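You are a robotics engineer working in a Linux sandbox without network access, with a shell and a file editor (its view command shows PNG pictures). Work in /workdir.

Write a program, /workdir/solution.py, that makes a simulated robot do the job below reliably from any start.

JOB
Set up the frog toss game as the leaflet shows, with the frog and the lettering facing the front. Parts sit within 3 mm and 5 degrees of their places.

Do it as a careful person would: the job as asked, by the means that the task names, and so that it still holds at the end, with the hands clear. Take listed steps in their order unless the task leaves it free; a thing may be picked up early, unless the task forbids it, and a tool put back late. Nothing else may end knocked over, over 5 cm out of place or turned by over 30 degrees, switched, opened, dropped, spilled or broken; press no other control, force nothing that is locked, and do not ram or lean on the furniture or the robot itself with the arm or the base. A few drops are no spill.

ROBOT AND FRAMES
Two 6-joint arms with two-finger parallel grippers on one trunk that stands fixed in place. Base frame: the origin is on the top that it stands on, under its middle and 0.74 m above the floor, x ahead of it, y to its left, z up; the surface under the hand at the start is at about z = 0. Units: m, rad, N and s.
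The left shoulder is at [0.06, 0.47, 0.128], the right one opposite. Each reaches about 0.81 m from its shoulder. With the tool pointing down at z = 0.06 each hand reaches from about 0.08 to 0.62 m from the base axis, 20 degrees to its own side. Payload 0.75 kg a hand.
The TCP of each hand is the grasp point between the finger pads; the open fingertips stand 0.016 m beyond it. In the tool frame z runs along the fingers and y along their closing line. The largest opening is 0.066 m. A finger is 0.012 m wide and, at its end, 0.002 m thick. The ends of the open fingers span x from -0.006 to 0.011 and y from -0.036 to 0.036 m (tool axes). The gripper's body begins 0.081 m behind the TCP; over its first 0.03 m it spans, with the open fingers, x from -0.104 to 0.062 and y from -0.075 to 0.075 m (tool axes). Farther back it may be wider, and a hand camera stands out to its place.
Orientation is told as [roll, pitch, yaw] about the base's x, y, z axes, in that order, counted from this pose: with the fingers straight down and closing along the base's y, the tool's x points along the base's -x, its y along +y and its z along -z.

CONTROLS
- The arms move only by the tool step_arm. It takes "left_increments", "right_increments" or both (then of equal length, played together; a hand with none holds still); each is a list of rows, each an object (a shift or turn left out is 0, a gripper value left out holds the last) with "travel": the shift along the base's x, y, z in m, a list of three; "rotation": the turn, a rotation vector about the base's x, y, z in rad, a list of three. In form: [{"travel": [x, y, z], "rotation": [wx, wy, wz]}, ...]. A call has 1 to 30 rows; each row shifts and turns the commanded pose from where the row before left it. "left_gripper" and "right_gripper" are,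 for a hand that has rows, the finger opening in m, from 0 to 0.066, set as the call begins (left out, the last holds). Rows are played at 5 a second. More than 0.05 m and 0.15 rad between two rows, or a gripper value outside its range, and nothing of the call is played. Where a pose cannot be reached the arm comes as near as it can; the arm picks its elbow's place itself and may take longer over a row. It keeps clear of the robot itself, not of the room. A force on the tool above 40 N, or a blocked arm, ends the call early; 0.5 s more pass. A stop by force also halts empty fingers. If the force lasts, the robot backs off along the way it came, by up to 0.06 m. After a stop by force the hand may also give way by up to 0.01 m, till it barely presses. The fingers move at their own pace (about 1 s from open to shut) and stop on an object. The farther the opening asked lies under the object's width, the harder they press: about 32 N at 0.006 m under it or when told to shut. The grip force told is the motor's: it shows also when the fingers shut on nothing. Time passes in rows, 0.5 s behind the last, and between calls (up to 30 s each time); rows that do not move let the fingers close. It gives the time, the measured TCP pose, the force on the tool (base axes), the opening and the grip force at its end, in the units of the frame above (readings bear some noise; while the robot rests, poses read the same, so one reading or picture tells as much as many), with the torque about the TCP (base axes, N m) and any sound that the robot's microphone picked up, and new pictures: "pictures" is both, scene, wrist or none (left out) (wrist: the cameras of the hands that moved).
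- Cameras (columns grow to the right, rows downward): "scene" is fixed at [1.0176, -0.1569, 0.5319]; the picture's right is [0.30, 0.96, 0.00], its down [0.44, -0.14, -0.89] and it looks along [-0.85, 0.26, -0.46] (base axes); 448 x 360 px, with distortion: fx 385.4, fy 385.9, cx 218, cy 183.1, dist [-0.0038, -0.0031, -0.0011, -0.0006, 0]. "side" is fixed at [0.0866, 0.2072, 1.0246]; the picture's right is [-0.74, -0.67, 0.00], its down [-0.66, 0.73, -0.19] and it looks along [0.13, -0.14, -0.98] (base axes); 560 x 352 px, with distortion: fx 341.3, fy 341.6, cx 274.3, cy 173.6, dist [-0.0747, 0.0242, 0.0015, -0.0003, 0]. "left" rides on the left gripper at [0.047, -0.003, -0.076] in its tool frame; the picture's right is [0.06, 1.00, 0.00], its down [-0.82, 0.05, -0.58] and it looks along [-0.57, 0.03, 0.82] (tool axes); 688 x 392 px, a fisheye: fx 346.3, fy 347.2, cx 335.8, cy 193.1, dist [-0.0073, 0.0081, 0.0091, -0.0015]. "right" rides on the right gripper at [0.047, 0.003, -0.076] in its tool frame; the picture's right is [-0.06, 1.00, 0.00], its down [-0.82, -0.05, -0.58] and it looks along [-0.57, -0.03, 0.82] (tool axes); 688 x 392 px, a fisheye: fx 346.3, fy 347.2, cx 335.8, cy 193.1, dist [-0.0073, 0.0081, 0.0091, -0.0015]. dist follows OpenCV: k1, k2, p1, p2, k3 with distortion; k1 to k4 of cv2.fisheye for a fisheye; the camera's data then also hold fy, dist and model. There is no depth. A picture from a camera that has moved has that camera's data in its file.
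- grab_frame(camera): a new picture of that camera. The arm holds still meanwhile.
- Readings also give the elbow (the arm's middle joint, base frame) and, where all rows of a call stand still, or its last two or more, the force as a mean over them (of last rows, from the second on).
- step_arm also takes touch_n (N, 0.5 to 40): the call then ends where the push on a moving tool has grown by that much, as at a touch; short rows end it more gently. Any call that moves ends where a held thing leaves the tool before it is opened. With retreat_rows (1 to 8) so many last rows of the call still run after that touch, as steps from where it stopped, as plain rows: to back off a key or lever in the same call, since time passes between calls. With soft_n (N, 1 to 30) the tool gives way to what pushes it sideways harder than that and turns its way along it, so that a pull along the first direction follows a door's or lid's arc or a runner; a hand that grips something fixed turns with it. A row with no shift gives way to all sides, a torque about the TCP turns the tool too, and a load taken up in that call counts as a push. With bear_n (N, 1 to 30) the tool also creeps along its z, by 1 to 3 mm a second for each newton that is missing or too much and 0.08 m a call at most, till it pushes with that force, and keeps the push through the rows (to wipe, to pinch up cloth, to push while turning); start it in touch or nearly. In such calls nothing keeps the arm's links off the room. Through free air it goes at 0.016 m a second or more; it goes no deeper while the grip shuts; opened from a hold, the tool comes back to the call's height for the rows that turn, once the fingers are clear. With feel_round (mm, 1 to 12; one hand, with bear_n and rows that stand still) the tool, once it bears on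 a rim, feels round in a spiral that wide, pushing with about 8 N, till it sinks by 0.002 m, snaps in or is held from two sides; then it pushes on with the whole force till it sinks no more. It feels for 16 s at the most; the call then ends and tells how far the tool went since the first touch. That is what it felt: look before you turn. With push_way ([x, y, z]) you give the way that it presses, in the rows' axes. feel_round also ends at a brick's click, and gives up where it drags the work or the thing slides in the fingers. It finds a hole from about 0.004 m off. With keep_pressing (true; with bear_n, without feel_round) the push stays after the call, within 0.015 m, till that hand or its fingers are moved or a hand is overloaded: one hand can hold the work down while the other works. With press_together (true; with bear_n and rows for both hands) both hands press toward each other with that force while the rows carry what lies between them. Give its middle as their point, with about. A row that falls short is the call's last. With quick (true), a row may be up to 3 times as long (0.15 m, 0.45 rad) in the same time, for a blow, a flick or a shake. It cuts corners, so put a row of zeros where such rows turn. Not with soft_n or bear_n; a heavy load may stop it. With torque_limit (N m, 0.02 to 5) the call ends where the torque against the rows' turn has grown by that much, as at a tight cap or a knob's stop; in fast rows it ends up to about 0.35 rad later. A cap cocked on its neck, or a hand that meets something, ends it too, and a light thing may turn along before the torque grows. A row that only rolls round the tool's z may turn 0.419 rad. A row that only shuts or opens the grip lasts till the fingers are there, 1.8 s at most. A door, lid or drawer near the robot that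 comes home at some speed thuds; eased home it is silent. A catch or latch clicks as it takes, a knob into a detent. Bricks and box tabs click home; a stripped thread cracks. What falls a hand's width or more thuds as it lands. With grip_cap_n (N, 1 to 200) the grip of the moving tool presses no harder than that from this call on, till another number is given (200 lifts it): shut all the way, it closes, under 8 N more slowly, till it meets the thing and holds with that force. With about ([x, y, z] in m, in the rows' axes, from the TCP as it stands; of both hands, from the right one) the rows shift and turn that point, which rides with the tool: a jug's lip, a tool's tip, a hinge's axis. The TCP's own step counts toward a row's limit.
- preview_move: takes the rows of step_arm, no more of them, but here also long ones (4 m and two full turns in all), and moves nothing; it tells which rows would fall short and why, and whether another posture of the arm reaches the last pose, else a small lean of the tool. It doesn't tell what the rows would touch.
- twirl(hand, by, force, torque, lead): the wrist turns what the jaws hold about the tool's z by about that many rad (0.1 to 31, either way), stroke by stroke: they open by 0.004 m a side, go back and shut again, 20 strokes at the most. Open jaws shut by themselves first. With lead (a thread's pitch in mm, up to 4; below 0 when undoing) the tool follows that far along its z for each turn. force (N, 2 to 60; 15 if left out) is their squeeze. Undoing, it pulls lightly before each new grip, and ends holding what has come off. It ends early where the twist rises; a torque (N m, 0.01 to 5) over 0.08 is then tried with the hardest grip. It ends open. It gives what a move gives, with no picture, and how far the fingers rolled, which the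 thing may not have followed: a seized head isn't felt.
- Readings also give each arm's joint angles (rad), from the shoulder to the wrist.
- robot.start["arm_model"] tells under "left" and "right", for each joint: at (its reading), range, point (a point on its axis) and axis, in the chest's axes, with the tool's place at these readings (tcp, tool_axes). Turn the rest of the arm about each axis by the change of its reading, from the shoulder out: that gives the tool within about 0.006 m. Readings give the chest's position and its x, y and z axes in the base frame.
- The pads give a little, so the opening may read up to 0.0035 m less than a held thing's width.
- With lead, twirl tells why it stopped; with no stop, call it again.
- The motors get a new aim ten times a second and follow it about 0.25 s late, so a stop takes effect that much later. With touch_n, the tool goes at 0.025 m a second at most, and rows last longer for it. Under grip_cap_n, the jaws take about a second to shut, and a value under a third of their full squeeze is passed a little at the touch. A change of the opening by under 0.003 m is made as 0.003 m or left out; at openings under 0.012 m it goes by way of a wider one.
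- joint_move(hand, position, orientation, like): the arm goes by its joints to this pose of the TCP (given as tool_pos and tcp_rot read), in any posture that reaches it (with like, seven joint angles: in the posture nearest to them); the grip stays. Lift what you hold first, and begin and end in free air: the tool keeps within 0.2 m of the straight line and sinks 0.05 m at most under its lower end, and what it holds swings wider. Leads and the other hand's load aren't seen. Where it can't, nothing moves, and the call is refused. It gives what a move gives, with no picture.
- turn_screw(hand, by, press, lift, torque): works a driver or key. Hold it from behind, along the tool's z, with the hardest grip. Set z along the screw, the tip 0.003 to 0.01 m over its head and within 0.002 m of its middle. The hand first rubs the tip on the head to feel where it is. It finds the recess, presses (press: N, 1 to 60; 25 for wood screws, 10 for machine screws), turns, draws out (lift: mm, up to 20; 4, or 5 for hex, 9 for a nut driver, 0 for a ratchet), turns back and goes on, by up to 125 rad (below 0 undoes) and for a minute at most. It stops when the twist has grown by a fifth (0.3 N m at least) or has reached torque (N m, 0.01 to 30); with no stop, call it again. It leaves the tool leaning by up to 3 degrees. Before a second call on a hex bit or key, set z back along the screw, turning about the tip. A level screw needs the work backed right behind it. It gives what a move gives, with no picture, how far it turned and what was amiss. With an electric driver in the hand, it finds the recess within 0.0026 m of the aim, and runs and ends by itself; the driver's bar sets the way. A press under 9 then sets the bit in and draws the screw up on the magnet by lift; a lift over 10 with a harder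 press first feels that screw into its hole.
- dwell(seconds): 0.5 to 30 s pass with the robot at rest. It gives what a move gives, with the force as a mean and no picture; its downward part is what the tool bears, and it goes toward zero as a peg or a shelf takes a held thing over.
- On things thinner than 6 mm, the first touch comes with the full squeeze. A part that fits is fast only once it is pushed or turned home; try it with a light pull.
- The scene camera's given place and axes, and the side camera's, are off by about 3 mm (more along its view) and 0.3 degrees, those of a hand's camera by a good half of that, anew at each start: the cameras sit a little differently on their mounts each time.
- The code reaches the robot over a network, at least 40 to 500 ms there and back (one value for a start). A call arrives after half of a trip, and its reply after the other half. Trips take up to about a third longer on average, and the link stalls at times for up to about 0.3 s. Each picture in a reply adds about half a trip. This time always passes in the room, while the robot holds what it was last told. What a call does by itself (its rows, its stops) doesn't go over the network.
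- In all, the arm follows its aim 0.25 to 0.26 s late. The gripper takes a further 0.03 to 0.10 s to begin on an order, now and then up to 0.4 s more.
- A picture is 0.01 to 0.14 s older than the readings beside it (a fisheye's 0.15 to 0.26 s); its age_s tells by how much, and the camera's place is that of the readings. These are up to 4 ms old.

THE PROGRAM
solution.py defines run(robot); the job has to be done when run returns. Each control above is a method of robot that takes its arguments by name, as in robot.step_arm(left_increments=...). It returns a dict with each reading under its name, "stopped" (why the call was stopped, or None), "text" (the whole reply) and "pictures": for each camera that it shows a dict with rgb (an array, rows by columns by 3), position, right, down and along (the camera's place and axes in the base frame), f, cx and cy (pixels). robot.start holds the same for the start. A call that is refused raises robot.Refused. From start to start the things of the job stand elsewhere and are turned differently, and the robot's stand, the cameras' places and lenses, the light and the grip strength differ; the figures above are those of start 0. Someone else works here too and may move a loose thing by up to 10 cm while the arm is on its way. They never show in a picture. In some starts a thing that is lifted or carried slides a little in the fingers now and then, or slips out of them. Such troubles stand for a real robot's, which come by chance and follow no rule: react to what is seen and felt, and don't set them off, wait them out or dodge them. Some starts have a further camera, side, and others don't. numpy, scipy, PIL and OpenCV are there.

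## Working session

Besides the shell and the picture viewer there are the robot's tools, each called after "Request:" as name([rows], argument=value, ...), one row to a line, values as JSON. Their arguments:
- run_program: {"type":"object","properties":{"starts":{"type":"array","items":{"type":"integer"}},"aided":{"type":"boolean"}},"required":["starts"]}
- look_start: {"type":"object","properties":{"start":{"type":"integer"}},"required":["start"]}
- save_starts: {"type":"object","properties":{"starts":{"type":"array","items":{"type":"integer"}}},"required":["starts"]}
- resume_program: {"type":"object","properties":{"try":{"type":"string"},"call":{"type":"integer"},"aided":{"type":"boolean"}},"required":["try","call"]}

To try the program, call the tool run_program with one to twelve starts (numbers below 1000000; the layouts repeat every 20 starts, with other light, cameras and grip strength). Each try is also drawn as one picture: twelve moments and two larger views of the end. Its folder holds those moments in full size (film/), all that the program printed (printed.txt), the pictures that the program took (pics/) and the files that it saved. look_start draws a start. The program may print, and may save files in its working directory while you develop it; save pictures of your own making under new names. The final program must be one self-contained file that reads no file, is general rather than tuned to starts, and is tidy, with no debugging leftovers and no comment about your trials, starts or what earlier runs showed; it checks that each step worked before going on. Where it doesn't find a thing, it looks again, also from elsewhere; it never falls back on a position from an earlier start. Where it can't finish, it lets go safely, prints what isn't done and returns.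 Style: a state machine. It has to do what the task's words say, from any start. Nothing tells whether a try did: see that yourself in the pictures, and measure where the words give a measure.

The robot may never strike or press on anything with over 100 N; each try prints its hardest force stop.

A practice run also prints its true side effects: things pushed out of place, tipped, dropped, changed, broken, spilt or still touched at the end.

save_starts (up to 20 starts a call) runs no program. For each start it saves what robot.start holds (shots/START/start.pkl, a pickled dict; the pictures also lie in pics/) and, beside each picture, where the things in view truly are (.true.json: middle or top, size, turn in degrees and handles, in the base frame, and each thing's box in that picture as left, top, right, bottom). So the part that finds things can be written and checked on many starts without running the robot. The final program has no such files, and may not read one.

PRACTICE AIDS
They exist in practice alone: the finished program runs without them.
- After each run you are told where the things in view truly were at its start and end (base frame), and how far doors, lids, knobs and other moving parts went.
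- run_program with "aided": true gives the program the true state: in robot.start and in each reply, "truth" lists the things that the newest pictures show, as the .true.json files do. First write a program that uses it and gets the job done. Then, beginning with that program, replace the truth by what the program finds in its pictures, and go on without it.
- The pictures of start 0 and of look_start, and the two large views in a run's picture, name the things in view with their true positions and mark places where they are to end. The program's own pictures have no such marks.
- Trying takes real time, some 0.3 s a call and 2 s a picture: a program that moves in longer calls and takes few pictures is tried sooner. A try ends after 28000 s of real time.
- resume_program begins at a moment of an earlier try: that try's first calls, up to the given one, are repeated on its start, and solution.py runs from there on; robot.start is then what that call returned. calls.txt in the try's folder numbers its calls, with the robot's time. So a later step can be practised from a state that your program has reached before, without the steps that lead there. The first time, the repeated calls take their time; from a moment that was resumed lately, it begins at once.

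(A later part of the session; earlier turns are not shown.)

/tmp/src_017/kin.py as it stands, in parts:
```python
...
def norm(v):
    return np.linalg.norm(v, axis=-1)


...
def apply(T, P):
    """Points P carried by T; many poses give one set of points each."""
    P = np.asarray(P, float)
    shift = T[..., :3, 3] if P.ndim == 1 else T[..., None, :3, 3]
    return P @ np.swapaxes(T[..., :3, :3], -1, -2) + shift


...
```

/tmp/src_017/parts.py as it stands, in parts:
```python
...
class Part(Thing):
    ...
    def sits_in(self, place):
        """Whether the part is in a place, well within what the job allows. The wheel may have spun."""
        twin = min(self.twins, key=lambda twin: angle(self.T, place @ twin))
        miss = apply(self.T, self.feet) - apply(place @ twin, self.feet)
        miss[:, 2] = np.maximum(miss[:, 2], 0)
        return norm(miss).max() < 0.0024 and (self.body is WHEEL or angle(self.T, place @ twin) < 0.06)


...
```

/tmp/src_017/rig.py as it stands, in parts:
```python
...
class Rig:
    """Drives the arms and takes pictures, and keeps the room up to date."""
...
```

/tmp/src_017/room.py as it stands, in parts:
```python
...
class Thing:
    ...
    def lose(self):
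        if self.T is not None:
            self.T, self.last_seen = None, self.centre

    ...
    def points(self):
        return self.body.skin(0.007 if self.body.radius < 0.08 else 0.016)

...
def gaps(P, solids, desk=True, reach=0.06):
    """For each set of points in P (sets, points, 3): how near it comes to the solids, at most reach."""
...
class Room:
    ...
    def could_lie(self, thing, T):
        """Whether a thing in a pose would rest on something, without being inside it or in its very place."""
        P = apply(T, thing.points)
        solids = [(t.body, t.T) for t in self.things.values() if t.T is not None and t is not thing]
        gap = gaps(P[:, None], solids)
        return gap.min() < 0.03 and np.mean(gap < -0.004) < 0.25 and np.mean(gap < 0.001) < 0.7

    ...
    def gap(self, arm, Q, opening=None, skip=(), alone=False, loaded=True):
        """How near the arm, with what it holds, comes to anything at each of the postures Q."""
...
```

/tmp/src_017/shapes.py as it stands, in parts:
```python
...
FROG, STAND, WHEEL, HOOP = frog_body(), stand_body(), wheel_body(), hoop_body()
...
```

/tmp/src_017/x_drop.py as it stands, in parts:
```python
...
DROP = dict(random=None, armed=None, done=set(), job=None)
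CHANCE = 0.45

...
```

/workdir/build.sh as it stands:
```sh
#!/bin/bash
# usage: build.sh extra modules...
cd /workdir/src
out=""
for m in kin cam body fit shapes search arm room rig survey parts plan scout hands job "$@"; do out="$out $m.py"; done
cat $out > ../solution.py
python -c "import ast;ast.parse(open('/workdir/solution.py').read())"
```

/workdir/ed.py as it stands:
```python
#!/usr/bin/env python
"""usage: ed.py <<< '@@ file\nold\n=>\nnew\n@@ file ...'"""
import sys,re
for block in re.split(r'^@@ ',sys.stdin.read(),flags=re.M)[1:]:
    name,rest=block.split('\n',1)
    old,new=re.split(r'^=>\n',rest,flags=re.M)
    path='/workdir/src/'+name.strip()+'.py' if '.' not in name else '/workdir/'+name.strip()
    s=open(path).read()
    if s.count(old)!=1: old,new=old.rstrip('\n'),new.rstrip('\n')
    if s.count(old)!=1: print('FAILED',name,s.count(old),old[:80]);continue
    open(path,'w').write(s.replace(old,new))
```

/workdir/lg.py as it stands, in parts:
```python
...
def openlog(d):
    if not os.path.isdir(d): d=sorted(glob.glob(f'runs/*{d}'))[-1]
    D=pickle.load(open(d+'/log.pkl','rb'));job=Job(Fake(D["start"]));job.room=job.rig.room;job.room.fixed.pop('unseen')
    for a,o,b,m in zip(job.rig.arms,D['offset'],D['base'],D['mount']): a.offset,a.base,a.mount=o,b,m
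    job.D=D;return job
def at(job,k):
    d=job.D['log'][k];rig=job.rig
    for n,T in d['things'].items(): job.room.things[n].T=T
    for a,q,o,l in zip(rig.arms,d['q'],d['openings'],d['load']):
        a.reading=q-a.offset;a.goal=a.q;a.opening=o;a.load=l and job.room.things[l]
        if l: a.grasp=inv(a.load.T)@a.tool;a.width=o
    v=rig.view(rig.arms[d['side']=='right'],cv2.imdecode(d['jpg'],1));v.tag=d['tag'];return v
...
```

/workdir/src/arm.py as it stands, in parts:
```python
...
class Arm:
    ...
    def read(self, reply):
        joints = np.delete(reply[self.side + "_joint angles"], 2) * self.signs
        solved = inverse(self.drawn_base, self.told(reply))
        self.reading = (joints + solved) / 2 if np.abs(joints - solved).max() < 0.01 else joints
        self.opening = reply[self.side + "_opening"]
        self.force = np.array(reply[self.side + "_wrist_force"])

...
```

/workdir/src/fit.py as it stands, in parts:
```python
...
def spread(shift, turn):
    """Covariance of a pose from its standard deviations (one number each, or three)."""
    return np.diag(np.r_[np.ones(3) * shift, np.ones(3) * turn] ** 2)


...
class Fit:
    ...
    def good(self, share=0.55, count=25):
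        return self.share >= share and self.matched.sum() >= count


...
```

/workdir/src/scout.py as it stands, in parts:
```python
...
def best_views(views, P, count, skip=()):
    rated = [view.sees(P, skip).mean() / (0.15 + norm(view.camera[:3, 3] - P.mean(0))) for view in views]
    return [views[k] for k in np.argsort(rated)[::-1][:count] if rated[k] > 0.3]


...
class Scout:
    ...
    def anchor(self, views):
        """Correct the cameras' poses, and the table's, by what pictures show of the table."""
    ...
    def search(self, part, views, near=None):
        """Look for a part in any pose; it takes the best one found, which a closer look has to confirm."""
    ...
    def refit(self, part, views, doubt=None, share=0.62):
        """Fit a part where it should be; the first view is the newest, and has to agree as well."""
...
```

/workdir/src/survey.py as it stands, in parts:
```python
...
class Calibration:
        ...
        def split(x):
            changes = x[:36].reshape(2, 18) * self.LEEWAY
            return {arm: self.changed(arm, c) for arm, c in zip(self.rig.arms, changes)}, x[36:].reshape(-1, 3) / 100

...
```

View /workdir/v/a.png

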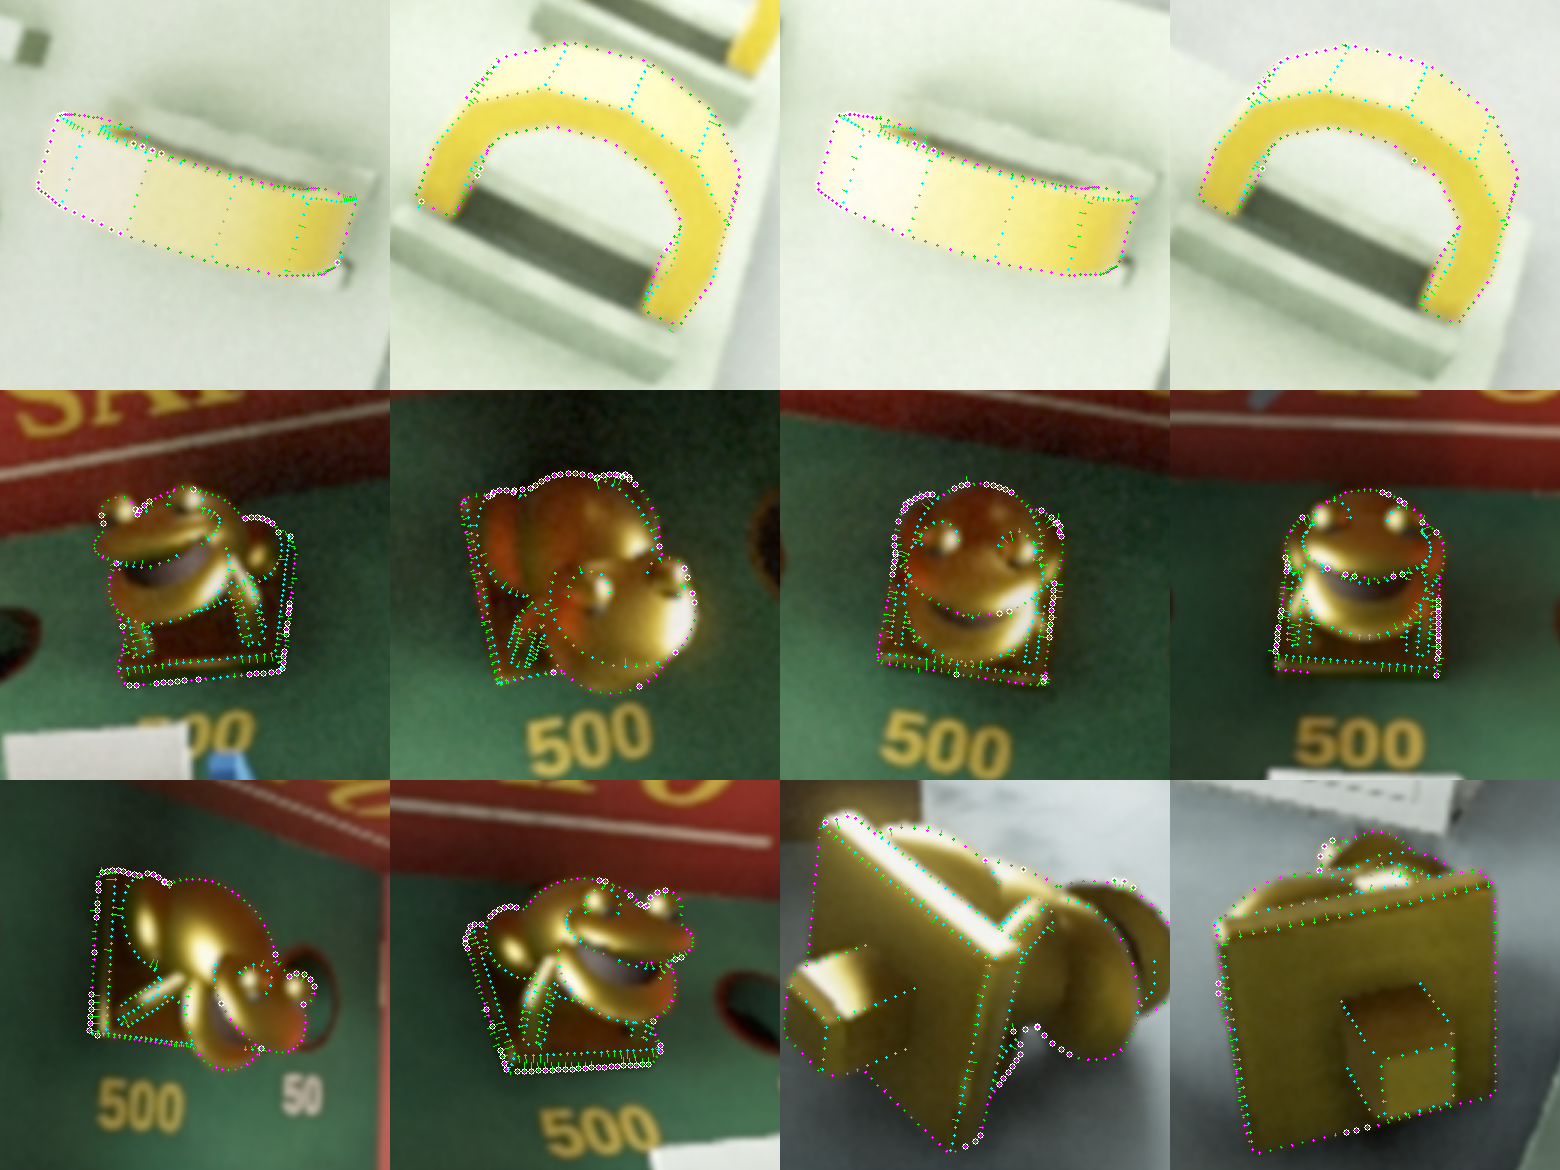

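```bash
cd /workdir && tail -32 runs/018_start24/notes.txt | cut -c1-140; ./ed.py <<'E'
@@ fit
        self.merit = 2 * self.matched.sum() - self.expected.sum()
=>
        self.merit = self.matched.sum() - 0.4 * self.expected.sum()
@@ room
        return gap.min() < 0.03 and np.mean(gap < -0.004) < 0.25 and np.mean(gap < 0.001) < 0.7
=>
        return P[:, 2].min() > -0.01 and gap.min() < 0.03 and np.mean(gap < -0.004) < 0.27 and np.mean(gap < 0.001) < 0.7
@@ scout
            yield [part.T, *search(layers, seeds, np.repeat([1.5 * pixel, 0.15], 3), views, pixel, skip, part.twins)[0]], views
        elif part.body is WHEEL:
=>
            yield [part.T, *search(layers, seeds, np.repeat([1.5 * pixel, 0.15], 3), views, pixel, skip, part.twins)[0]], views
            return
        for T in (part.T, self.home(part)):
            some = [] if T is None else best_views(views, apply(T, part.points), 3, skip)
            if some:
                yield [T], some
        if part.body is WHEEL:
@@ scout
    def guesses(self, part, views, near):
=>
    def home(self, part):
        """The pose of a part in its place on the table, once it has been on its way there."""
        return None if part.untouched or part.place is None else self.table.T @ part.place

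    def guesses(self, part, views, near):
@@ scout
            if any(result.good(0.7, 50) for result in found):
=>
            if any(result.good(0.75, 120) for result in found):
@@ scout
        if not result.good(share) or result.matched[0] < (share - 0.12) * result.expected[0] - 5:
            return False
=>
        if not result.good(share) or result.matched[0] < (share - 0.12) * result.expected[0] - 5:
            return False
        if not arm and not self.room.could_lie(part, result.T):
            return False
@@ scout
                if norm(part.centre - seen) < 0.02 and self.refit(part, views, share=share):
=>
                # In its place a part stands in the walls' shade, so it will do that no other pose fits better.
                at_home = self.home(part) is not None and part.sits_in(self.home(part))
                if norm(part.centre - seen) < 0.02 and self.refit(part, views, share=0.45 if at_home else share):
@@ job
or views, spread(0.002, 0.03)):
=>
or views, spread(0.002, 0.03), 0.52):
@@ plan
np.arange(0.12, 0.61, 0.06)
=>
np.arange(0.18, 0.61, 0.06)
E
cat > t9.py <<'E'
# could_lie on all logged final poses
from lg import *
import collections
r=collections.defaultdict(list)
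for d in sorted(glob.glob('runs/01[78]_start*')):
    job=openlog(d);L=job.D['log']
    for k in range(len(L)):
        t=L[k]['tag'].split()
        if k and t and (t[0]=='pick' and L[k-1]['tag'].split()[0]=='find' or t[0]=='inspect' and L[k-1]['tag']!=L[k]['tag']) and not any(L[k]['load']) and k<200:
            at(job,k)
            for p in job.parts if t[0]=='inspect' else [job.room.things[' '.join(t[1:])]]:
                P=apply(p.T,p.points);g=gaps(P[:,None],[(x.body,x.T) for x in job.room.things.values() if x.T is not None and x is not p])
                r[p.name.split()[-1],t[0]].append((P[:,2].min()*1e3,g.min()*1e3,np.mean(g<-.004),np.mean(g<.001)))
for n,x in r.items(): x=np.array(x);print(n,x[:,0].min().round(1),x[:,1].max().round(1),x[:,2].max().round(2),x[:,3].max().round(2))
E
OMP_NUM_THREADS=1 python t9.py
```

```text
2000 c656 p375 refit first hoop 0.625 [20] [32] [-0.3 -0.3 -0.3 26.2 -1.3 18.1]
2003 c657 p375 STATE offer first hoop
2009 c658 p375 STATE find first hoop
2027 c662 p378 refit first hoop 0.321 [31 23 39] [ 95  89 106] [0.8 2.2 -0.3 -79.2 35.8 16.4]
2027 c662 p378 search first hoop 0.682 [65 61 69] [329.5 -0.1 298.4] [-3.0 -9.2 -2.4]
2027 c662 p378 refit first hoop 0.694 [65 60 72] [101  90  93] [-0.2 -0.3 0.1 8.0 -4.4 12.6]
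2027 c662 p378 placing inf
2027 c662 p378 STATE pick first hoop
2027 c662 p378 choice right 0.014 0.034 1.04 [-19.5 0.0 27.1] [0.3 0.0 1.0]
2036 c664 p379 refit first hoop 0.736 [55 69 58 74] [67 99 88 94] [-0.5 -0.3 0.1 -3.3 -4.8 -3.4]
2044 c672 p379 closed first hoop 0.00246 0.014 0.0133 [0.0 -0.3 -0.7 -3.6 -2.9 1.1]
2047 c675 p380 refit first hoop 0.781 [25] [32] [-0.7 -0.4 0.2 -7.8 7.1 -27.5]
2047 c675 p380 STATE carry first hoop
2047 c675 p380 placing inf
2047 c675 p380 STATE offer first hoop
2059 c677 p380 STATE find first hoop
2071 c680 p383 refit first hoop 0.757 [59 94 68] [101 114  77] [-1.3 3.1 0.9 -28.0 -20.1 21.4]
2071 c680 p383 placing inf
2071 c680 p383 STATE pick first hoop
2071 c680 p383 choice left 0.014 0.034 1.1 [11.3 0.0 35.4] [-0.7 0.0 -0.7]
2080 c682 p384 refit first hoop 0.751 [63 59 91 67] [ 80 103 114  76] [0.3 0.3 0.6 -3.3 5.2 -1.6]
2085 c686 p384 closed first hoop 0.000586 0.014 0.0133 [0.3 -0.4 0.4 2.2 1.3 1.5]
2087 c689 p385 refit first hoop 0.863 [44] [51] [-0.6 -0.5 -0.7 26.0 -2.1 -19.0]
2087 c689 p385 STATE carry first hoop
2087 c689 p385 placing inf
2087 c689 p385 STATE offer first hoop
2095 c690 p385 STATE find first hoop
2105 c693 p388 refit first hoop 0.67 [110  88  38] [126 101 125] [-0.5 -1.1 -0.1 22.8 3.3 -21.7]
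2105 c693 p388 placing inf
2105 c693 p388 STATE pick first hoop
2105 c693 p388 STATE give_up first hoop
2130 c699 p388 STATE withdraw first hoop
('frog', 'pick') -3.6 0.8 0.06 0.09
('stand', 'pick') -0.5 2.5 0.0 0.18
('wheel', 'pick') -1.0 0.8 0.0 0.08
('hoop', 'pick') -0.0 3.1 0.0 0.09
('wall', 'pick') -1.9 0.7 0.03 0.28
('frog', 'inspect') 43.5 -7.0 0.03 0.27
('stand', 'inspect') 50.3 -6.8 0.08 0.38
('wheel', 'inspect') 80.1 0.3 0.0 0.09
('hoop', 'inspect') 50.6 -6.5 0.11 0.24
('wall', 'inspect') 37.1 -1.8 0.26 0.36
```

```bash
cd /workdir && ./ed.py <<'E'
@@ room
        return P[:, 2].min() > -0.01 and gap.min() < 0.03 and np.mean(gap < -0.004) < 0.27 and np.mean(gap < 0.001) < 0.7
=>
        sunk = np.mean(gap[thing.points[:, 2] >= 0] < -0.005)  # pegs may be in their slots
        return P[:, 2].min() > -0.01 and gap.min() < 0.03 and sunk < 0.18 and np.mean(gap < 0.001) < 0.7
E
sed -i 's/np.mean(g<-.004)/np.mean(g[p.points[:,2]>=0]<-.005)/' t9.py; OMP_NUM_THREADS=1 python t9.py
cat > t10.py <<'E'
# replay: search for a seated part in the views of start 24
from lg import *
Rig.note=lambda s,*a:print(*[np.round(x,2) if isinstance(x,(float,np.ndarray)) else x for x in a])
job=openlog('018_start24')
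for k,name in ((213,'second hoop'),(244,'first hoop'),(198,'frog')):
    vs=[at(job,j) for j in range(k,k+3)][::-1];p=job.room.things[name];p.untouched=False;p.place=min(p.places,key=lambda P:norm((job.table.T@P-p.T)[:3,3]))
    job.scout.anchor(vs);job.scout.refit(p,vs);c=p.centre;p.lose();p.place=None;t=time.time();job.scout.search(p,vs,c);print(c*1e3,time.time()-t)
E
OMP_NUM_THREADS=1 python t10.py; sed -i 's/CHANCE = 0.45/CHANCE = 0.3/' src/x_drop.py; ./build.sh x_dev x_drop
```

```text
('frog', 'pick') -3.6 0.8 0.0 0.09
('stand', 'pick') -0.5 2.5 0.0 0.18
('wheel', 'pick') -1.0 0.8 0.0 0.08
('hoop', 'pick') -0.0 3.1 0.0 0.09
('wall', 'pick') -1.9 0.7 0.0 0.28
('frog', 'inspect') 43.5 -7.0 0.0 0.27
('stand', 'inspect') 50.3 -6.8 0.0 0.38
('wheel', 'inspect') 80.1 0.3 0.0 0.09
('hoop', 'inspect') 50.6 -6.5 0.0 0.24
('wall', 'inspect') 37.1 -1.8 0.17 0.36
table 0.69 [93 69 47] [ 0.16 -0.41 -0.   -0.    0.   -0.05]
refit second hoop 0.94 [103 112  94] [111 114 102] [ 0.13 -0.28 -0.02  1.19 -2.33  0.  ]
search second hoop [np.float64(0.9480122324159022), array([112,  95, 103]), array([390.06, -61.62,  76.99]), array([ 0.02, -0.01, 10.  ])]
[390.06 -61.62  77.  ] 0.7297859191894531
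table 0.77 [51 55 58] [ 0.18  0.07 -0.    0.    0.    0.64]
refit first hoop 0.91 [ 97 121  83] [105 122 103] [ 0.03  0.1   0.23  5.18  5.88 -2.32]
search first hoop [np.float64(0.9090909090909091), array([ 96, 121,  83]), array([381.15,  94.89,  77.29]), array([ 0.05, -0.04, 10.  ])]
[381.14  94.89  77.29] 0.7044870853424072
table 0.76 [95 65 46] [-0.01 -0.   -0.01  0.    0.   -0.17]
refit frog 0.73 [96 84 59] [103 122 103] [-0.14  0.2   0.68 -1.19 -3.79 12.77]
search frog [np.float64(0.7308868501529052), array([94, 84, 61]), array([294.35,  11.72,  80.82]), array([ 0.09,  0.03, 10.  ])]
[294.39  11.63  80.85] 4.7037622928619385
```

Request:
run_program(starts=[28,29,34,35,36,37,38,39], aided=true)

```text
start 28: the program ran to its end; ended at 1002 s after 449 calls; force stops 0; side effects: none; picture: runs/019_start28/film.png
truly, at the start (base frame, m): game table middle [0.327, 0.121, 0.031], turned -90.0 degrees; back wall middle [0.361, 0.413, 0.083], turned 3.0 degrees; side wall middle [0.36, 0.362, 0.062], turned 3.0 degrees; side wall middle [0.362, 0.313, 0.062], turned 3.0 degrees; brass frog middle [0.448, -0.187, 0.047], turned -102.0 degrees; hoop middle [0.433, -0.27, 0.038], turned -102.0 degrees; hoop middle [0.349, -0.253, 0.038], turned -102.0 degrees; mill stand middle [0.342, -0.086, 0.028], turned 147.0 degrees; mill wheel middle [0.265, -0.192, 0.023], turned -149.0 degrees; target board middle [0.353, -0.21, 0.015], turned -102.0 degrees; wall board middle [0.363, 0.363, 0.021], turned -87.0 degrees; frog game leaflet middle [0.652, 0.121, 0.133], turned -84.0 degrees
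truly, at the end (base frame, m): game table middle [0.327, 0.121, 0.031], turned -90.0 degrees; back wall middle [0.432, 0.121, 0.118], turned -90.0 degrees; side wall middle [0.324, -0.004, 0.097], turned 0.0 degrees; side wall middle [0.324, 0.248, 0.097], turned 0.0 degrees; brass frog middle [0.37, 0.122, 0.08], turned -90.0 degrees; hoop middle [0.278, 0.043, 0.077], turned 90.0 degrees; hoop middle [0.28, 0.199, 0.077], turned -90.0 degrees; mill stand middle [0.279, 0.122, 0.078], turned 90.0 degrees; mill wheel middle [0.279, 0.122, 0.098], turned 0.0 degrees; wall board middle [0.363, 0.363, 0.021], turned -87.0 degrees; target board middle [0.35, -0.212, 0.015], turned -102.0 degrees
Trouble: the mill stand slipped out of the left hand
Trouble: the mill wheel did not go down
Trouble: the back wall slipped out of the left hand
Trouble: the first side wall slipped out of the left hand
The frog toss game is set up.
time 1002 cpu 87 calls 449 pictures 196

start 29: the program ran to its end; ended at 716 s after 327 calls; force stops 0; side effects: none; picture: runs/019_start29/film.png
truly, at the start (base frame, m): game table middle [0.207, 0.049, 0.031], turned -80.0 degrees; back wall middle [0.274, 0.352, 0.083], turned -1.0 degrees; side wall middle [0.27, 0.302, 0.062], turned -1.0 degrees; side wall middle [0.269, 0.252, 0.062], turned -1.0 degrees; brass frog middle [0.352, -0.227, 0.047], turned -93.0 degrees; hoop middle [0.349, -0.312, 0.038], turned -93.0 degrees; hoop middle [0.264, -0.307, 0.038], turned -93.0 degrees; mill stand middle [0.264, -0.222, 0.041], turned -93.0 degrees; mill wheel middle [0.172, -0.258, 0.023], turned -137.0 degrees; frog game leaflet middle [0.574, 0.001, 0.133], turned -89.0 degrees; wall board middle [0.273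, 0.302, 0.021], turned -91.0 degrees; target board middle [0.262, -0.264, 0.015], turned -93.0 degrees
truly, at the end (base frame, m): game table middle [0.207, 0.049, 0.031], turned -80.0 degrees; back wall middle [0.309, 0.067, 0.118], turned -80.0 degrees; side wall middle [0.225, -0.075, 0.097], turned 10.0 degrees; side wall middle [0.182, 0.173, 0.097], turned 10.0 degrees; brass frog middle [0.249, 0.057, 0.08], turned -80.0 degrees; hoop middle [0.173, -0.036, 0.077], turned 99.0 degrees; hoop middle [0.146, 0.118, 0.077], turned 100.0 degrees; mill stand middle [0.159, 0.041, 0.078], turned 100.0 degrees; mill wheel middle [0.159, 0.042, 0.098], turned -171.0 degrees; wall board middle [0.273, 0.303, 0.021], turned -91.0 degrees; target board middle [0.26, -0.265, 0.015], turned -94.0 degrees
The frog toss game is set up.
time 716 cpu 85 calls 327 pictures 160

start 34: the program ran to its end; ended at 840 s after 361 calls; force stops 0; side effects: none; picture: runs/019_start34/film.png
truly, at the start (base frame, m): game table middle [0.359, 0.064, 0.031], turned 91.0 degrees; back wall middle [0.373, 0.364, 0.083], turned -7.0 degrees; side wall middle [0.363, 0.315, 0.062], turned -7.0 degrees; side wall middle [0.357, 0.265, 0.062], turned -7.0 degrees; brass frog middle [0.491, -0.141, 0.036], turned 61.0 degrees; hoop middle [0.457, -0.284, 0.038], turned -90.0 degrees; hoop middle [0.372, -0.283, 0.038], turned -90.0 degrees; mill stand middle [0.306, -0.143, 0.034], turned -78.0 degrees; mill wheel middle [0.277, -0.24, 0.023], turned 132.0 degrees; target board middle [0.367, -0.24, 0.015], turned -90.0 degrees; wall board middle [0.366, 0.315, 0.021], turned -97.0 degrees; frog game leaflet middle [0.662, 0.041, 0.133], turned -88.0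 degrees
truly, at the end (base frame, m): game table middle [0.359, 0.064, 0.031], turned 91.0 degrees; back wall middle [0.255, 0.062, 0.118], turned 91.0 degrees; side wall middle [0.365, -0.062, 0.097], turned -179.0 degrees; side wall middle [0.36, 0.191, 0.097], turned -179.0 degrees; brass frog middle [0.316, 0.064, 0.08], turned 91.0 degrees; hoop middle [0.409, -0.013, 0.077], turned -89.0 degrees; hoop middle [0.406, 0.143, 0.077], turned -89.0 degrees; mill stand middle [0.408, 0.065, 0.078], turned -89.0 degrees; mill wheel middle [0.408, 0.066, 0.098], turned -179.0 degrees; wall board middle [0.367, 0.315, 0.021], turned -97.0 degrees; target board middle [0.366, -0.24, 0.015], turned -90.0 degrees
Trouble: the mill wheel slipped out of the right hand
The frog toss game is set up.
time 840 cpu 111 calls 361 pictures 179

start 35: the program ran to its end; ended at 706 s after 341 calls; force stops 0; side effects: none; picture: runs/019_start35/film.png
truly, at the start (base frame, m): game table middle [0.257, 0.1, 0.031], turned 176.0 degrees; back wall middle [0.328, 0.409, 0.083], turned 2.0 degrees; side wall middle [0.327, 0.359, 0.062], turned 2.0 degrees; side wall middle [0.328, 0.309, 0.062], turned 2.0 degrees; brass frog middle [0.483, -0.179, 0.021], turned 173.0 degrees; hoop middle [0.366, -0.26, 0.038], turned -99.0 degrees; hoop middle [0.282, -0.246, 0.038], turned -99.0 degrees; mill stand middle [0.29, -0.162, 0.041], turned -99.0 degrees; mill wheel middle [0.195, -0.189, 0.023], turned 159.0 degrees; target board middle [0.283, -0.203, 0.015], turned -99.0 degrees; wall board middle [0.33, 0.359, 0.021], turned -88.0 degrees; frog game leaflet middle [0.602, 0.183, 0.133], turned -87.0 degrees
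truly, at the end (base frame, m): game table middle [0.257, 0.1, 0.031], turned 176.0 degrees; back wall middle [0.249, -0.004, 0.118], turned 176.0 degrees; side wall middle [0.131, 0.113, 0.097], turned -94.0 degrees; side wall middle [0.382, 0.093, 0.097], turned -94.0 degrees; brass frog middle [0.253, 0.057, 0.08], turned 176.0 degrees; hoop middle [0.338, 0.142, 0.077], turned -4.0 degrees; hoop middle [0.183, 0.153, 0.077], turned -4.0 degrees; mill stand middle [0.26, 0.148, 0.078], turned -4.0 degrees; mill wheel middle [0.261, 0.148, 0.098], turned -94.0 degrees; wall board middle [0.33, 0.359, 0.021], turned -88.0 degrees; target board middle [0.283, -0.203, 0.015], turned -99.0 degrees
Trouble: the back wall slipped out of the left hand
The frog toss game is set up.
time 706 cpu 66 calls 341 pictures 161

start 36: the program ran to its end; ended at 1124 s after 434 calls; force stops 0; side effects: none; picture: runs/019_start36/film.png
truly, at the start (base frame, m): game table middle [0.263, 0.115, 0.031], turned -85.0 degrees; back wall middle [0.342, 0.408, 0.083], turned 0.0 degrees; side wall middle [0.339, 0.358, 0.062], turned 0.0 degrees; side wall middle [0.339, 0.308, 0.062], turned 0.0 degrees; brass frog middle [0.368, -0.057, 0.021], turned 109.0 degrees; hoop middle [0.394, -0.254, 0.038], turned -93.0 degrees; hoop middle [0.309, -0.25, 0.038], turned -93.0 degrees; mill stand middle [0.305, -0.142, 0.041], turned -103.0 degrees; mill wheel middle [0.216, -0.203, 0.023], turned -141.0 degrees; target board middle [0.306, -0.207, 0.015], turned -93.0 degrees; wall board middle [0.342, 0.358, 0.021], turned -90.0 degrees; frog game leaflet middle [0.6, 0.09, 0.133], turned -90.0 degrees
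truly, at the end (base frame, m): game table middle [0.263, 0.115, 0.031], turned -85.0 degrees; back wall middle [0.366, 0.124, 0.118], turned -85.0 degrees; side wall middle [0.271, -0.01, 0.097], turned 5.0 degrees; side wall middle [0.248, 0.24, 0.097], turned 5.0 degrees; brass frog middle [0.305, 0.119, 0.08], turned -84.0 degrees; hoop middle [0.222, 0.034, 0.077], turned -85.0 degrees; hoop middle [0.208, 0.189, 0.077], turned 95.0 degrees; mill stand middle [0.215, 0.111, 0.078], turned 95.0 degrees; mill wheel middle [0.215, 0.112, 0.098], turned -175.0 degrees; wall board middle [0.342, 0.358, 0.021], turned -90.0 degrees; target board middle [0.305, -0.207, 0.015], turned -93.0 degrees
Trouble: the frog slipped out of the right hand
Trouble: the mill wheel slipped out of the right hand
Trouble: the mill wheel slipped out of the right hand
Trouble: the mill wheel slipped out of the right hand
Trouble: the first hoop slipped out of the right hand
Trouble: the right hand can't move straight there
The frog toss game is set up.
time 1124 cpu 101 calls 434 pictures 205

start 37: the program ran to its end; ended at 1018 s after 450 calls; force stops 0; side effects: none; picture: runs/019_start37/film.png
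truly, at the start (base frame, m): game table middle [0.335, 0.04, 0.031], turned -144.0 degrees; back wall middle [0.372, 0.363, 0.083], turned -1.0 degrees; side wall middle [0.368, 0.313, 0.062], turned -1.0 degrees; side wall middle [0.368, 0.263, 0.062], turned -1.0 degrees; brass frog middle [0.44, -0.227, 0.047], turned -95.0 degrees; hoop middle [0.435, -0.312, 0.038], turned -95.0 degrees; hoop middle [0.351, -0.304, 0.038], turned -95.0 degrees; mill stand middle [0.353, -0.219, 0.041], turned -95.0 degrees; mill wheel middle [0.26, -0.254, 0.023], turned -138.0 degrees; target board middle [0.349, -0.261, 0.015], turned -95.0 degrees; wall board middle [0.372, 0.313, 0.021], turned -91.0 degrees; frog game leaflet middle [0.656, 0.002, 0.133], turned -92.0 degrees
truly, at the end (base frame, m): game table middle [0.335, 0.04, 0.031], turned -144.0 degrees; back wall middle [0.397, -0.044, 0.118], turned -144.0 degrees; side wall middle [0.232, -0.032, 0.097], turned -54.0 degrees; side wall middle [0.435, 0.117, 0.097], turned -53.0 degrees; brass frog middle [0.36, 0.005, 0.08], turned -144.0 degrees; hoop middle [0.244, 0.032, 0.077], turned -144.0 degrees; hoop middle [0.369, 0.125, 0.077], turned -143.0 degrees; mill stand middle [0.306, 0.079, 0.078], turned 36.0 degrees; mill wheel middle [0.306, 0.079, 0.098], turned 126.0 degrees; wall board middle [0.372, 0.313, 0.021], turned -91.0 degrees; target board middle [0.353, -0.272, 0.015], turned -94.0 degrees
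Trouble: the first hoop slipped out of the right hand
Trouble: the second hoop slipped out of the right hand
Trouble: the second hoop slipped out of the right hand
The frog toss game is set up.
time 1018 cpu 121 calls 450 pictures 197

start 38: the program ran to its end; ended at 982 s after 412 calls; force stops 0; side effects: none; picture: runs/019_start38/film.png
truly, at the start (base frame, m): game table middle [0.288, 0.103, 0.031], turned -91.0 degrees; back wall middle [0.315, 0.412, 0.083], turned 1.0 degrees; side wall middle [0.313, 0.362, 0.062], turned 1.0 degrees; side wall middle [0.314, 0.312, 0.062], turned 1.0 degrees; brass frog middle [0.45, -0.046, 0.022], turned -22.0 degrees; hoop middle [0.365, -0.237, 0.038], turned -83.0 degrees; hoop middle [0.28, -0.248, 0.038], turned -83.0 degrees; mill stand middle [0.225, -0.095, 0.028], turned -2.0 degrees; mill wheel middle [0.181, -0.217, 0.023], turned 145.0 degrees; target board middle [0.27, -0.206, 0.015], turned -83.0 degrees; frog game leaflet middle [0.594, 0.179, 0.133], turned -85.0 degrees; wall board middle [0.316, 0.362, 0.021], turned -89.0 degrees
truly, at the end (base frame, m): game table middle [0.288, 0.103, 0.031], turned -91.0 degrees; back wall middle [0.392, 0.1, 0.118], turned -91.0 degrees; side wall middle [0.282, -0.024, 0.097], turned -1.0 degrees; side wall middle [0.288, 0.229, 0.097], turned -1.0 degrees; brass frog middle [0.331, 0.102, 0.08], turned -91.0 degrees; hoop middle [0.238, 0.025, 0.077], turned -91.0 degrees; hoop middle [0.242, 0.181, 0.077], turned -91.0 degrees; mill stand middle [0.241, 0.103, 0.078], turned -91.0 degrees; mill wheel middle [0.24, 0.103, 0.098], turned -1.0 degrees; wall board middle [0.316, 0.362, 0.021], turned -89.0 degrees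; target board middle [0.27, -0.206, 0.015], turned -83.0 degrees
Trouble: the mill stand slipped out of the left hand
Trouble: the back wall slipped out of the left hand
Trouble: there is no way to take the back wall
The frog toss game is set up.
time 982 cpu 92 calls 412 pictures 182

start 39: the program ran to its end; ended at 745 s after 348 calls; force stops 0; side effects: none; picture: runs/019_start39/film.png
truly, at the start (base frame, m): game table middle [0.243, 0.069, 0.031], turned -87.0 degrees; back wall middle [0.288, 0.361, 0.083], turned -2.0 degrees; side wall middle [0.283, 0.311, 0.062], turned -2.0 degrees; side wall middle [0.281, 0.261, 0.062], turned -2.0 degrees; brass frog middle [0.313, -0.202, 0.047], turned -88.0 degrees; hoop middle [0.318, -0.287, 0.038], turned -88.0 degrees; hoop middle [0.233, -0.29, 0.038], turned -88.0 degrees; mill stand middle [0.2, -0.111, 0.02], turned -1.0 degrees; mill wheel middle [0.136, -0.25, 0.023], turned -135.0 degrees; target board middle [0.226, -0.247, 0.015], turned -88.0 degrees; frog game leaflet middle [0.57, 0.002, 0.133], turned -90.0 degrees; wall board middle [0.286, 0.311, 0.021], turned -92.0 degrees
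truly, at the end (base frame, m): game table middle [0.243, 0.069, 0.031], turned -87.0 degrees; back wall middle [0.347, 0.074, 0.118], turned -87.0 degrees; side wall middle [0.246, -0.057, 0.097], turned 3.0 degrees; side wall middle [0.233, 0.194, 0.097], turned 3.0 degrees; brass frog middle [0.286, 0.071, 0.08], turned -87.0 degrees; hoop middle [0.199, -0.012, 0.077], turned -87.0 degrees; hoop middle [0.191, 0.144, 0.077], turned -88.0 degrees; mill stand middle [0.195, 0.066, 0.078], turned 93.0 degrees; mill wheel middle [0.195, 0.065, 0.098], turned 3.0 degrees; wall board middle [0.286, 0.311, 0.021], turned -92.0 degrees; target board middle [0.224, -0.249, 0.015], turned -88.0 degrees
The frog toss game is set up.
time 745 cpu 71 calls 348 pictures 162
```

```bash
cd /workdir && cat > dg.py <<'E'
# digest of notes: python dg.py 019
import sys,glob,re,collections,numpy as np
probes=collections.defaultdict(list);low=[];placed=collections.defaultdict(list);closed=[];F=[]
for f in sorted(glob.glob('runs/%s_start*/notes.txt'%sys.argv[1])):
    s=f.split('start')[1].split('/')[0];L=open(f).read().split('\n');n=0;state='';drop=False;ev=[]
    for i,l in enumerate(L):
        w=l.split()
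        if len(w)<4 or not w[0].isdigit():
            if l.strip(): ev.append('   !'+l[:120])
            continue
        k=w[3]
        if k=='STATE':
            if state=='insert' and w[4]=='release': probes[w[-1]].append(n)
            if state=='inspect' and w[4]=='choose' and 'finish' not in L[i+1]: ev.append(f'  {w[2]} inspect doubts')
            state=w[4];n=0
        if k=='probe': n+=1
        if k in('probe','down'): F.append((np.linalg.norm([float(x) for x in l.split('F [')[1][:-1].split()]),s,w[2]))
        if k=='DROP': drop=True
        if k=='TROUBLE':
            if not drop: ev.append(f'  {w[2]} {state}: '+' '.join(w[4:])[:90])
            drop=False
        if k=='refit':
            j=next(j for j in range(4,9) if w[j][0].isdigit());sh=float(w[j])
            if sh<.68: low.append(f'{s}:{w[2][1:]}:{w[j-1]}:{state}:{sh:.2f}')
        if k=='table' and float(w[4])<.55 and sum(map(int,re.search(r'\[(.*?)\]',l)[1].split()))>10: low.append(f'{s}:{w[2][1:]}:table:{w[4]}')
        if k=='closed':
            j=next(j for j in range(4,9) if w[j][0].isdigit());closed.append((float(w[j])*1e3,s,w[2],w[j-1]))
        if k=='placed': v=np.array([float(x) for x in re.search(r'\[(.*?)\]',l)[1].split()]);placed[l.split('[')[0].split()[-1]].append((np.linalg.norm(v[:3]),np.linalg.norm(v[3:])))
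    print(s,'t',L[-2].split()[0],*ev,sep='\n' if len(ev)>2 else ' ')
print('probes',{k:np.bincount(v).tolist() for k,v in probes.items()})
print('placed',{k:np.max(v,0).round(1).tolist() for k,v in placed.items()})
print('closed',[(round(c[0],1),*c[1:]) for c in sorted(closed)[::-1][:4]]);print('F',[(round(float(c[0])),*c[1:]) for c in sorted(F)[::-1][:5]]);print('low',*low[:40])
E
python dg.py 019
```

```text
28 t 999   p81 insert: the mill wheel did not go down   p193 inspect doubts
29 t 712
34 t 833
35 t 697
36
t
1120
  p76 pick: the mill wheel slipped out of the right hand
  p83 pick: the mill wheel slipped out of the right hand
  p150 release: the right hand can't move straight there
  p203 inspect doubts
37 t 1013   p119 carry: the second hoop slipped out of the right hand
38 t 979   p128 pick: there is no way to take the back wall
39 t 736
probes {'frog': [0, 0, 7, 1], 'stand': [0, 0, 5, 2, 0, 1], 'wheel': [0, 0, 7, 0, 0, 1], 'hoop': [0, 0, 11, 3, 1, 1], 'wall': [0, 0, 20, 2, 2]}
placed {'frog': [1.5, 46.8], 'stand': [0.8, 8.2], 'wheel': [1.2, 257.0], 'hoop': [1.6, 63.9], 'wall': [1.3, 15.7]}
closed [(3.2, '37', 'p126', 'hoop'), (2.6, '39', 'p147', 'wall'), (1.9, '35', 'p131', 'wall'), (1.9, '28', 'p26', 'frog')]
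F [(26, '36', 'p148'), (25, '36', 'p179'), (24, '39', 'p27'), (24, '36', 'p146'), (24, '36', 'p181')]
low 28:39:frog:insert:0.66 28:131:wall:pick:0.63 28:138:wall:pick:0.67 28:193:stand:inspect:0.62 29:55:wheel:find:0.34 29:58:wheel:find:0.08 34:66:wheel:find:0.29 36:39:frog:insert:0.65 36:72:wheel:find:0.36 37:52:wheel:find:0.38 37:55:wheel:find:0.22 37:58:wheel:find:0.23 37:61:wheel:find:0.21 37:149:wall:pick:0.64 38:126:wall:pick:0.26 38:132:wall:pick:0.14 39:162:frog:inspect:0.62
```

```bash
cd /workdir && wc -l src/* && cat build.sh ed.py && ls runs | tail -12
```

```text
   156 src/arm.py
   182 src/body.py
    50 src/cam.py
   214 src/fit.py
   151 src/hands.py
   206 src/job.py
   167 src/kin.py
   104 src/parts.py
   165 src/plan.py
   157 src/rig.py
   179 src/room.py
   301 src/scout.py
   118 src/search.py
   160 src/shapes.py
   115 src/survey.py
    66 src/x_base.py
    85 src/x_collect.py
    73 src/x_dev.py
    37 src/x_drop.py
  2686 total
#!/bin/bash
# usage: build.sh extra modules...
cd /workdir/src
out=""
for m in kin cam body fit shapes search arm room rig survey parts plan scout hands job "$@"; do out="$out $m.py"; done
cat $out > ../solution.py
python -c "import ast;ast.parse(open('/workdir/solution.py').read())"
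#!/usr/bin/env python
"""usage: ed.py <<< '@@ file\nold\n=>\nnew\n@@ file ...'"""
import sys,re
for block in re.split(r'^@@ ',sys.stdin.read(),flags=re.M)[1:]:
    name,rest=block.split('\n',1)
    old,new=re.split(r'^=>\n',rest,flags=re.M)
    path='/workdir/src/'+name.strip()+'.py' if '.' not in name else '/workdir/'+name.strip()
    s=open(path).read()
    if s.count(old)!=1: old,new=old.rstrip('\n'),new.rstrip('\n')
    if s.count(old)!=1: print('FAILED',name,s.count(old),old[:80]);continue
    open(path,'w').write(s.replace(old,new))
018_start22
018_start23
018_start24
018_start25
019_start28
019_start29
019_start34
019_start35
019_start36
019_start37
019_start38
019_start39
```

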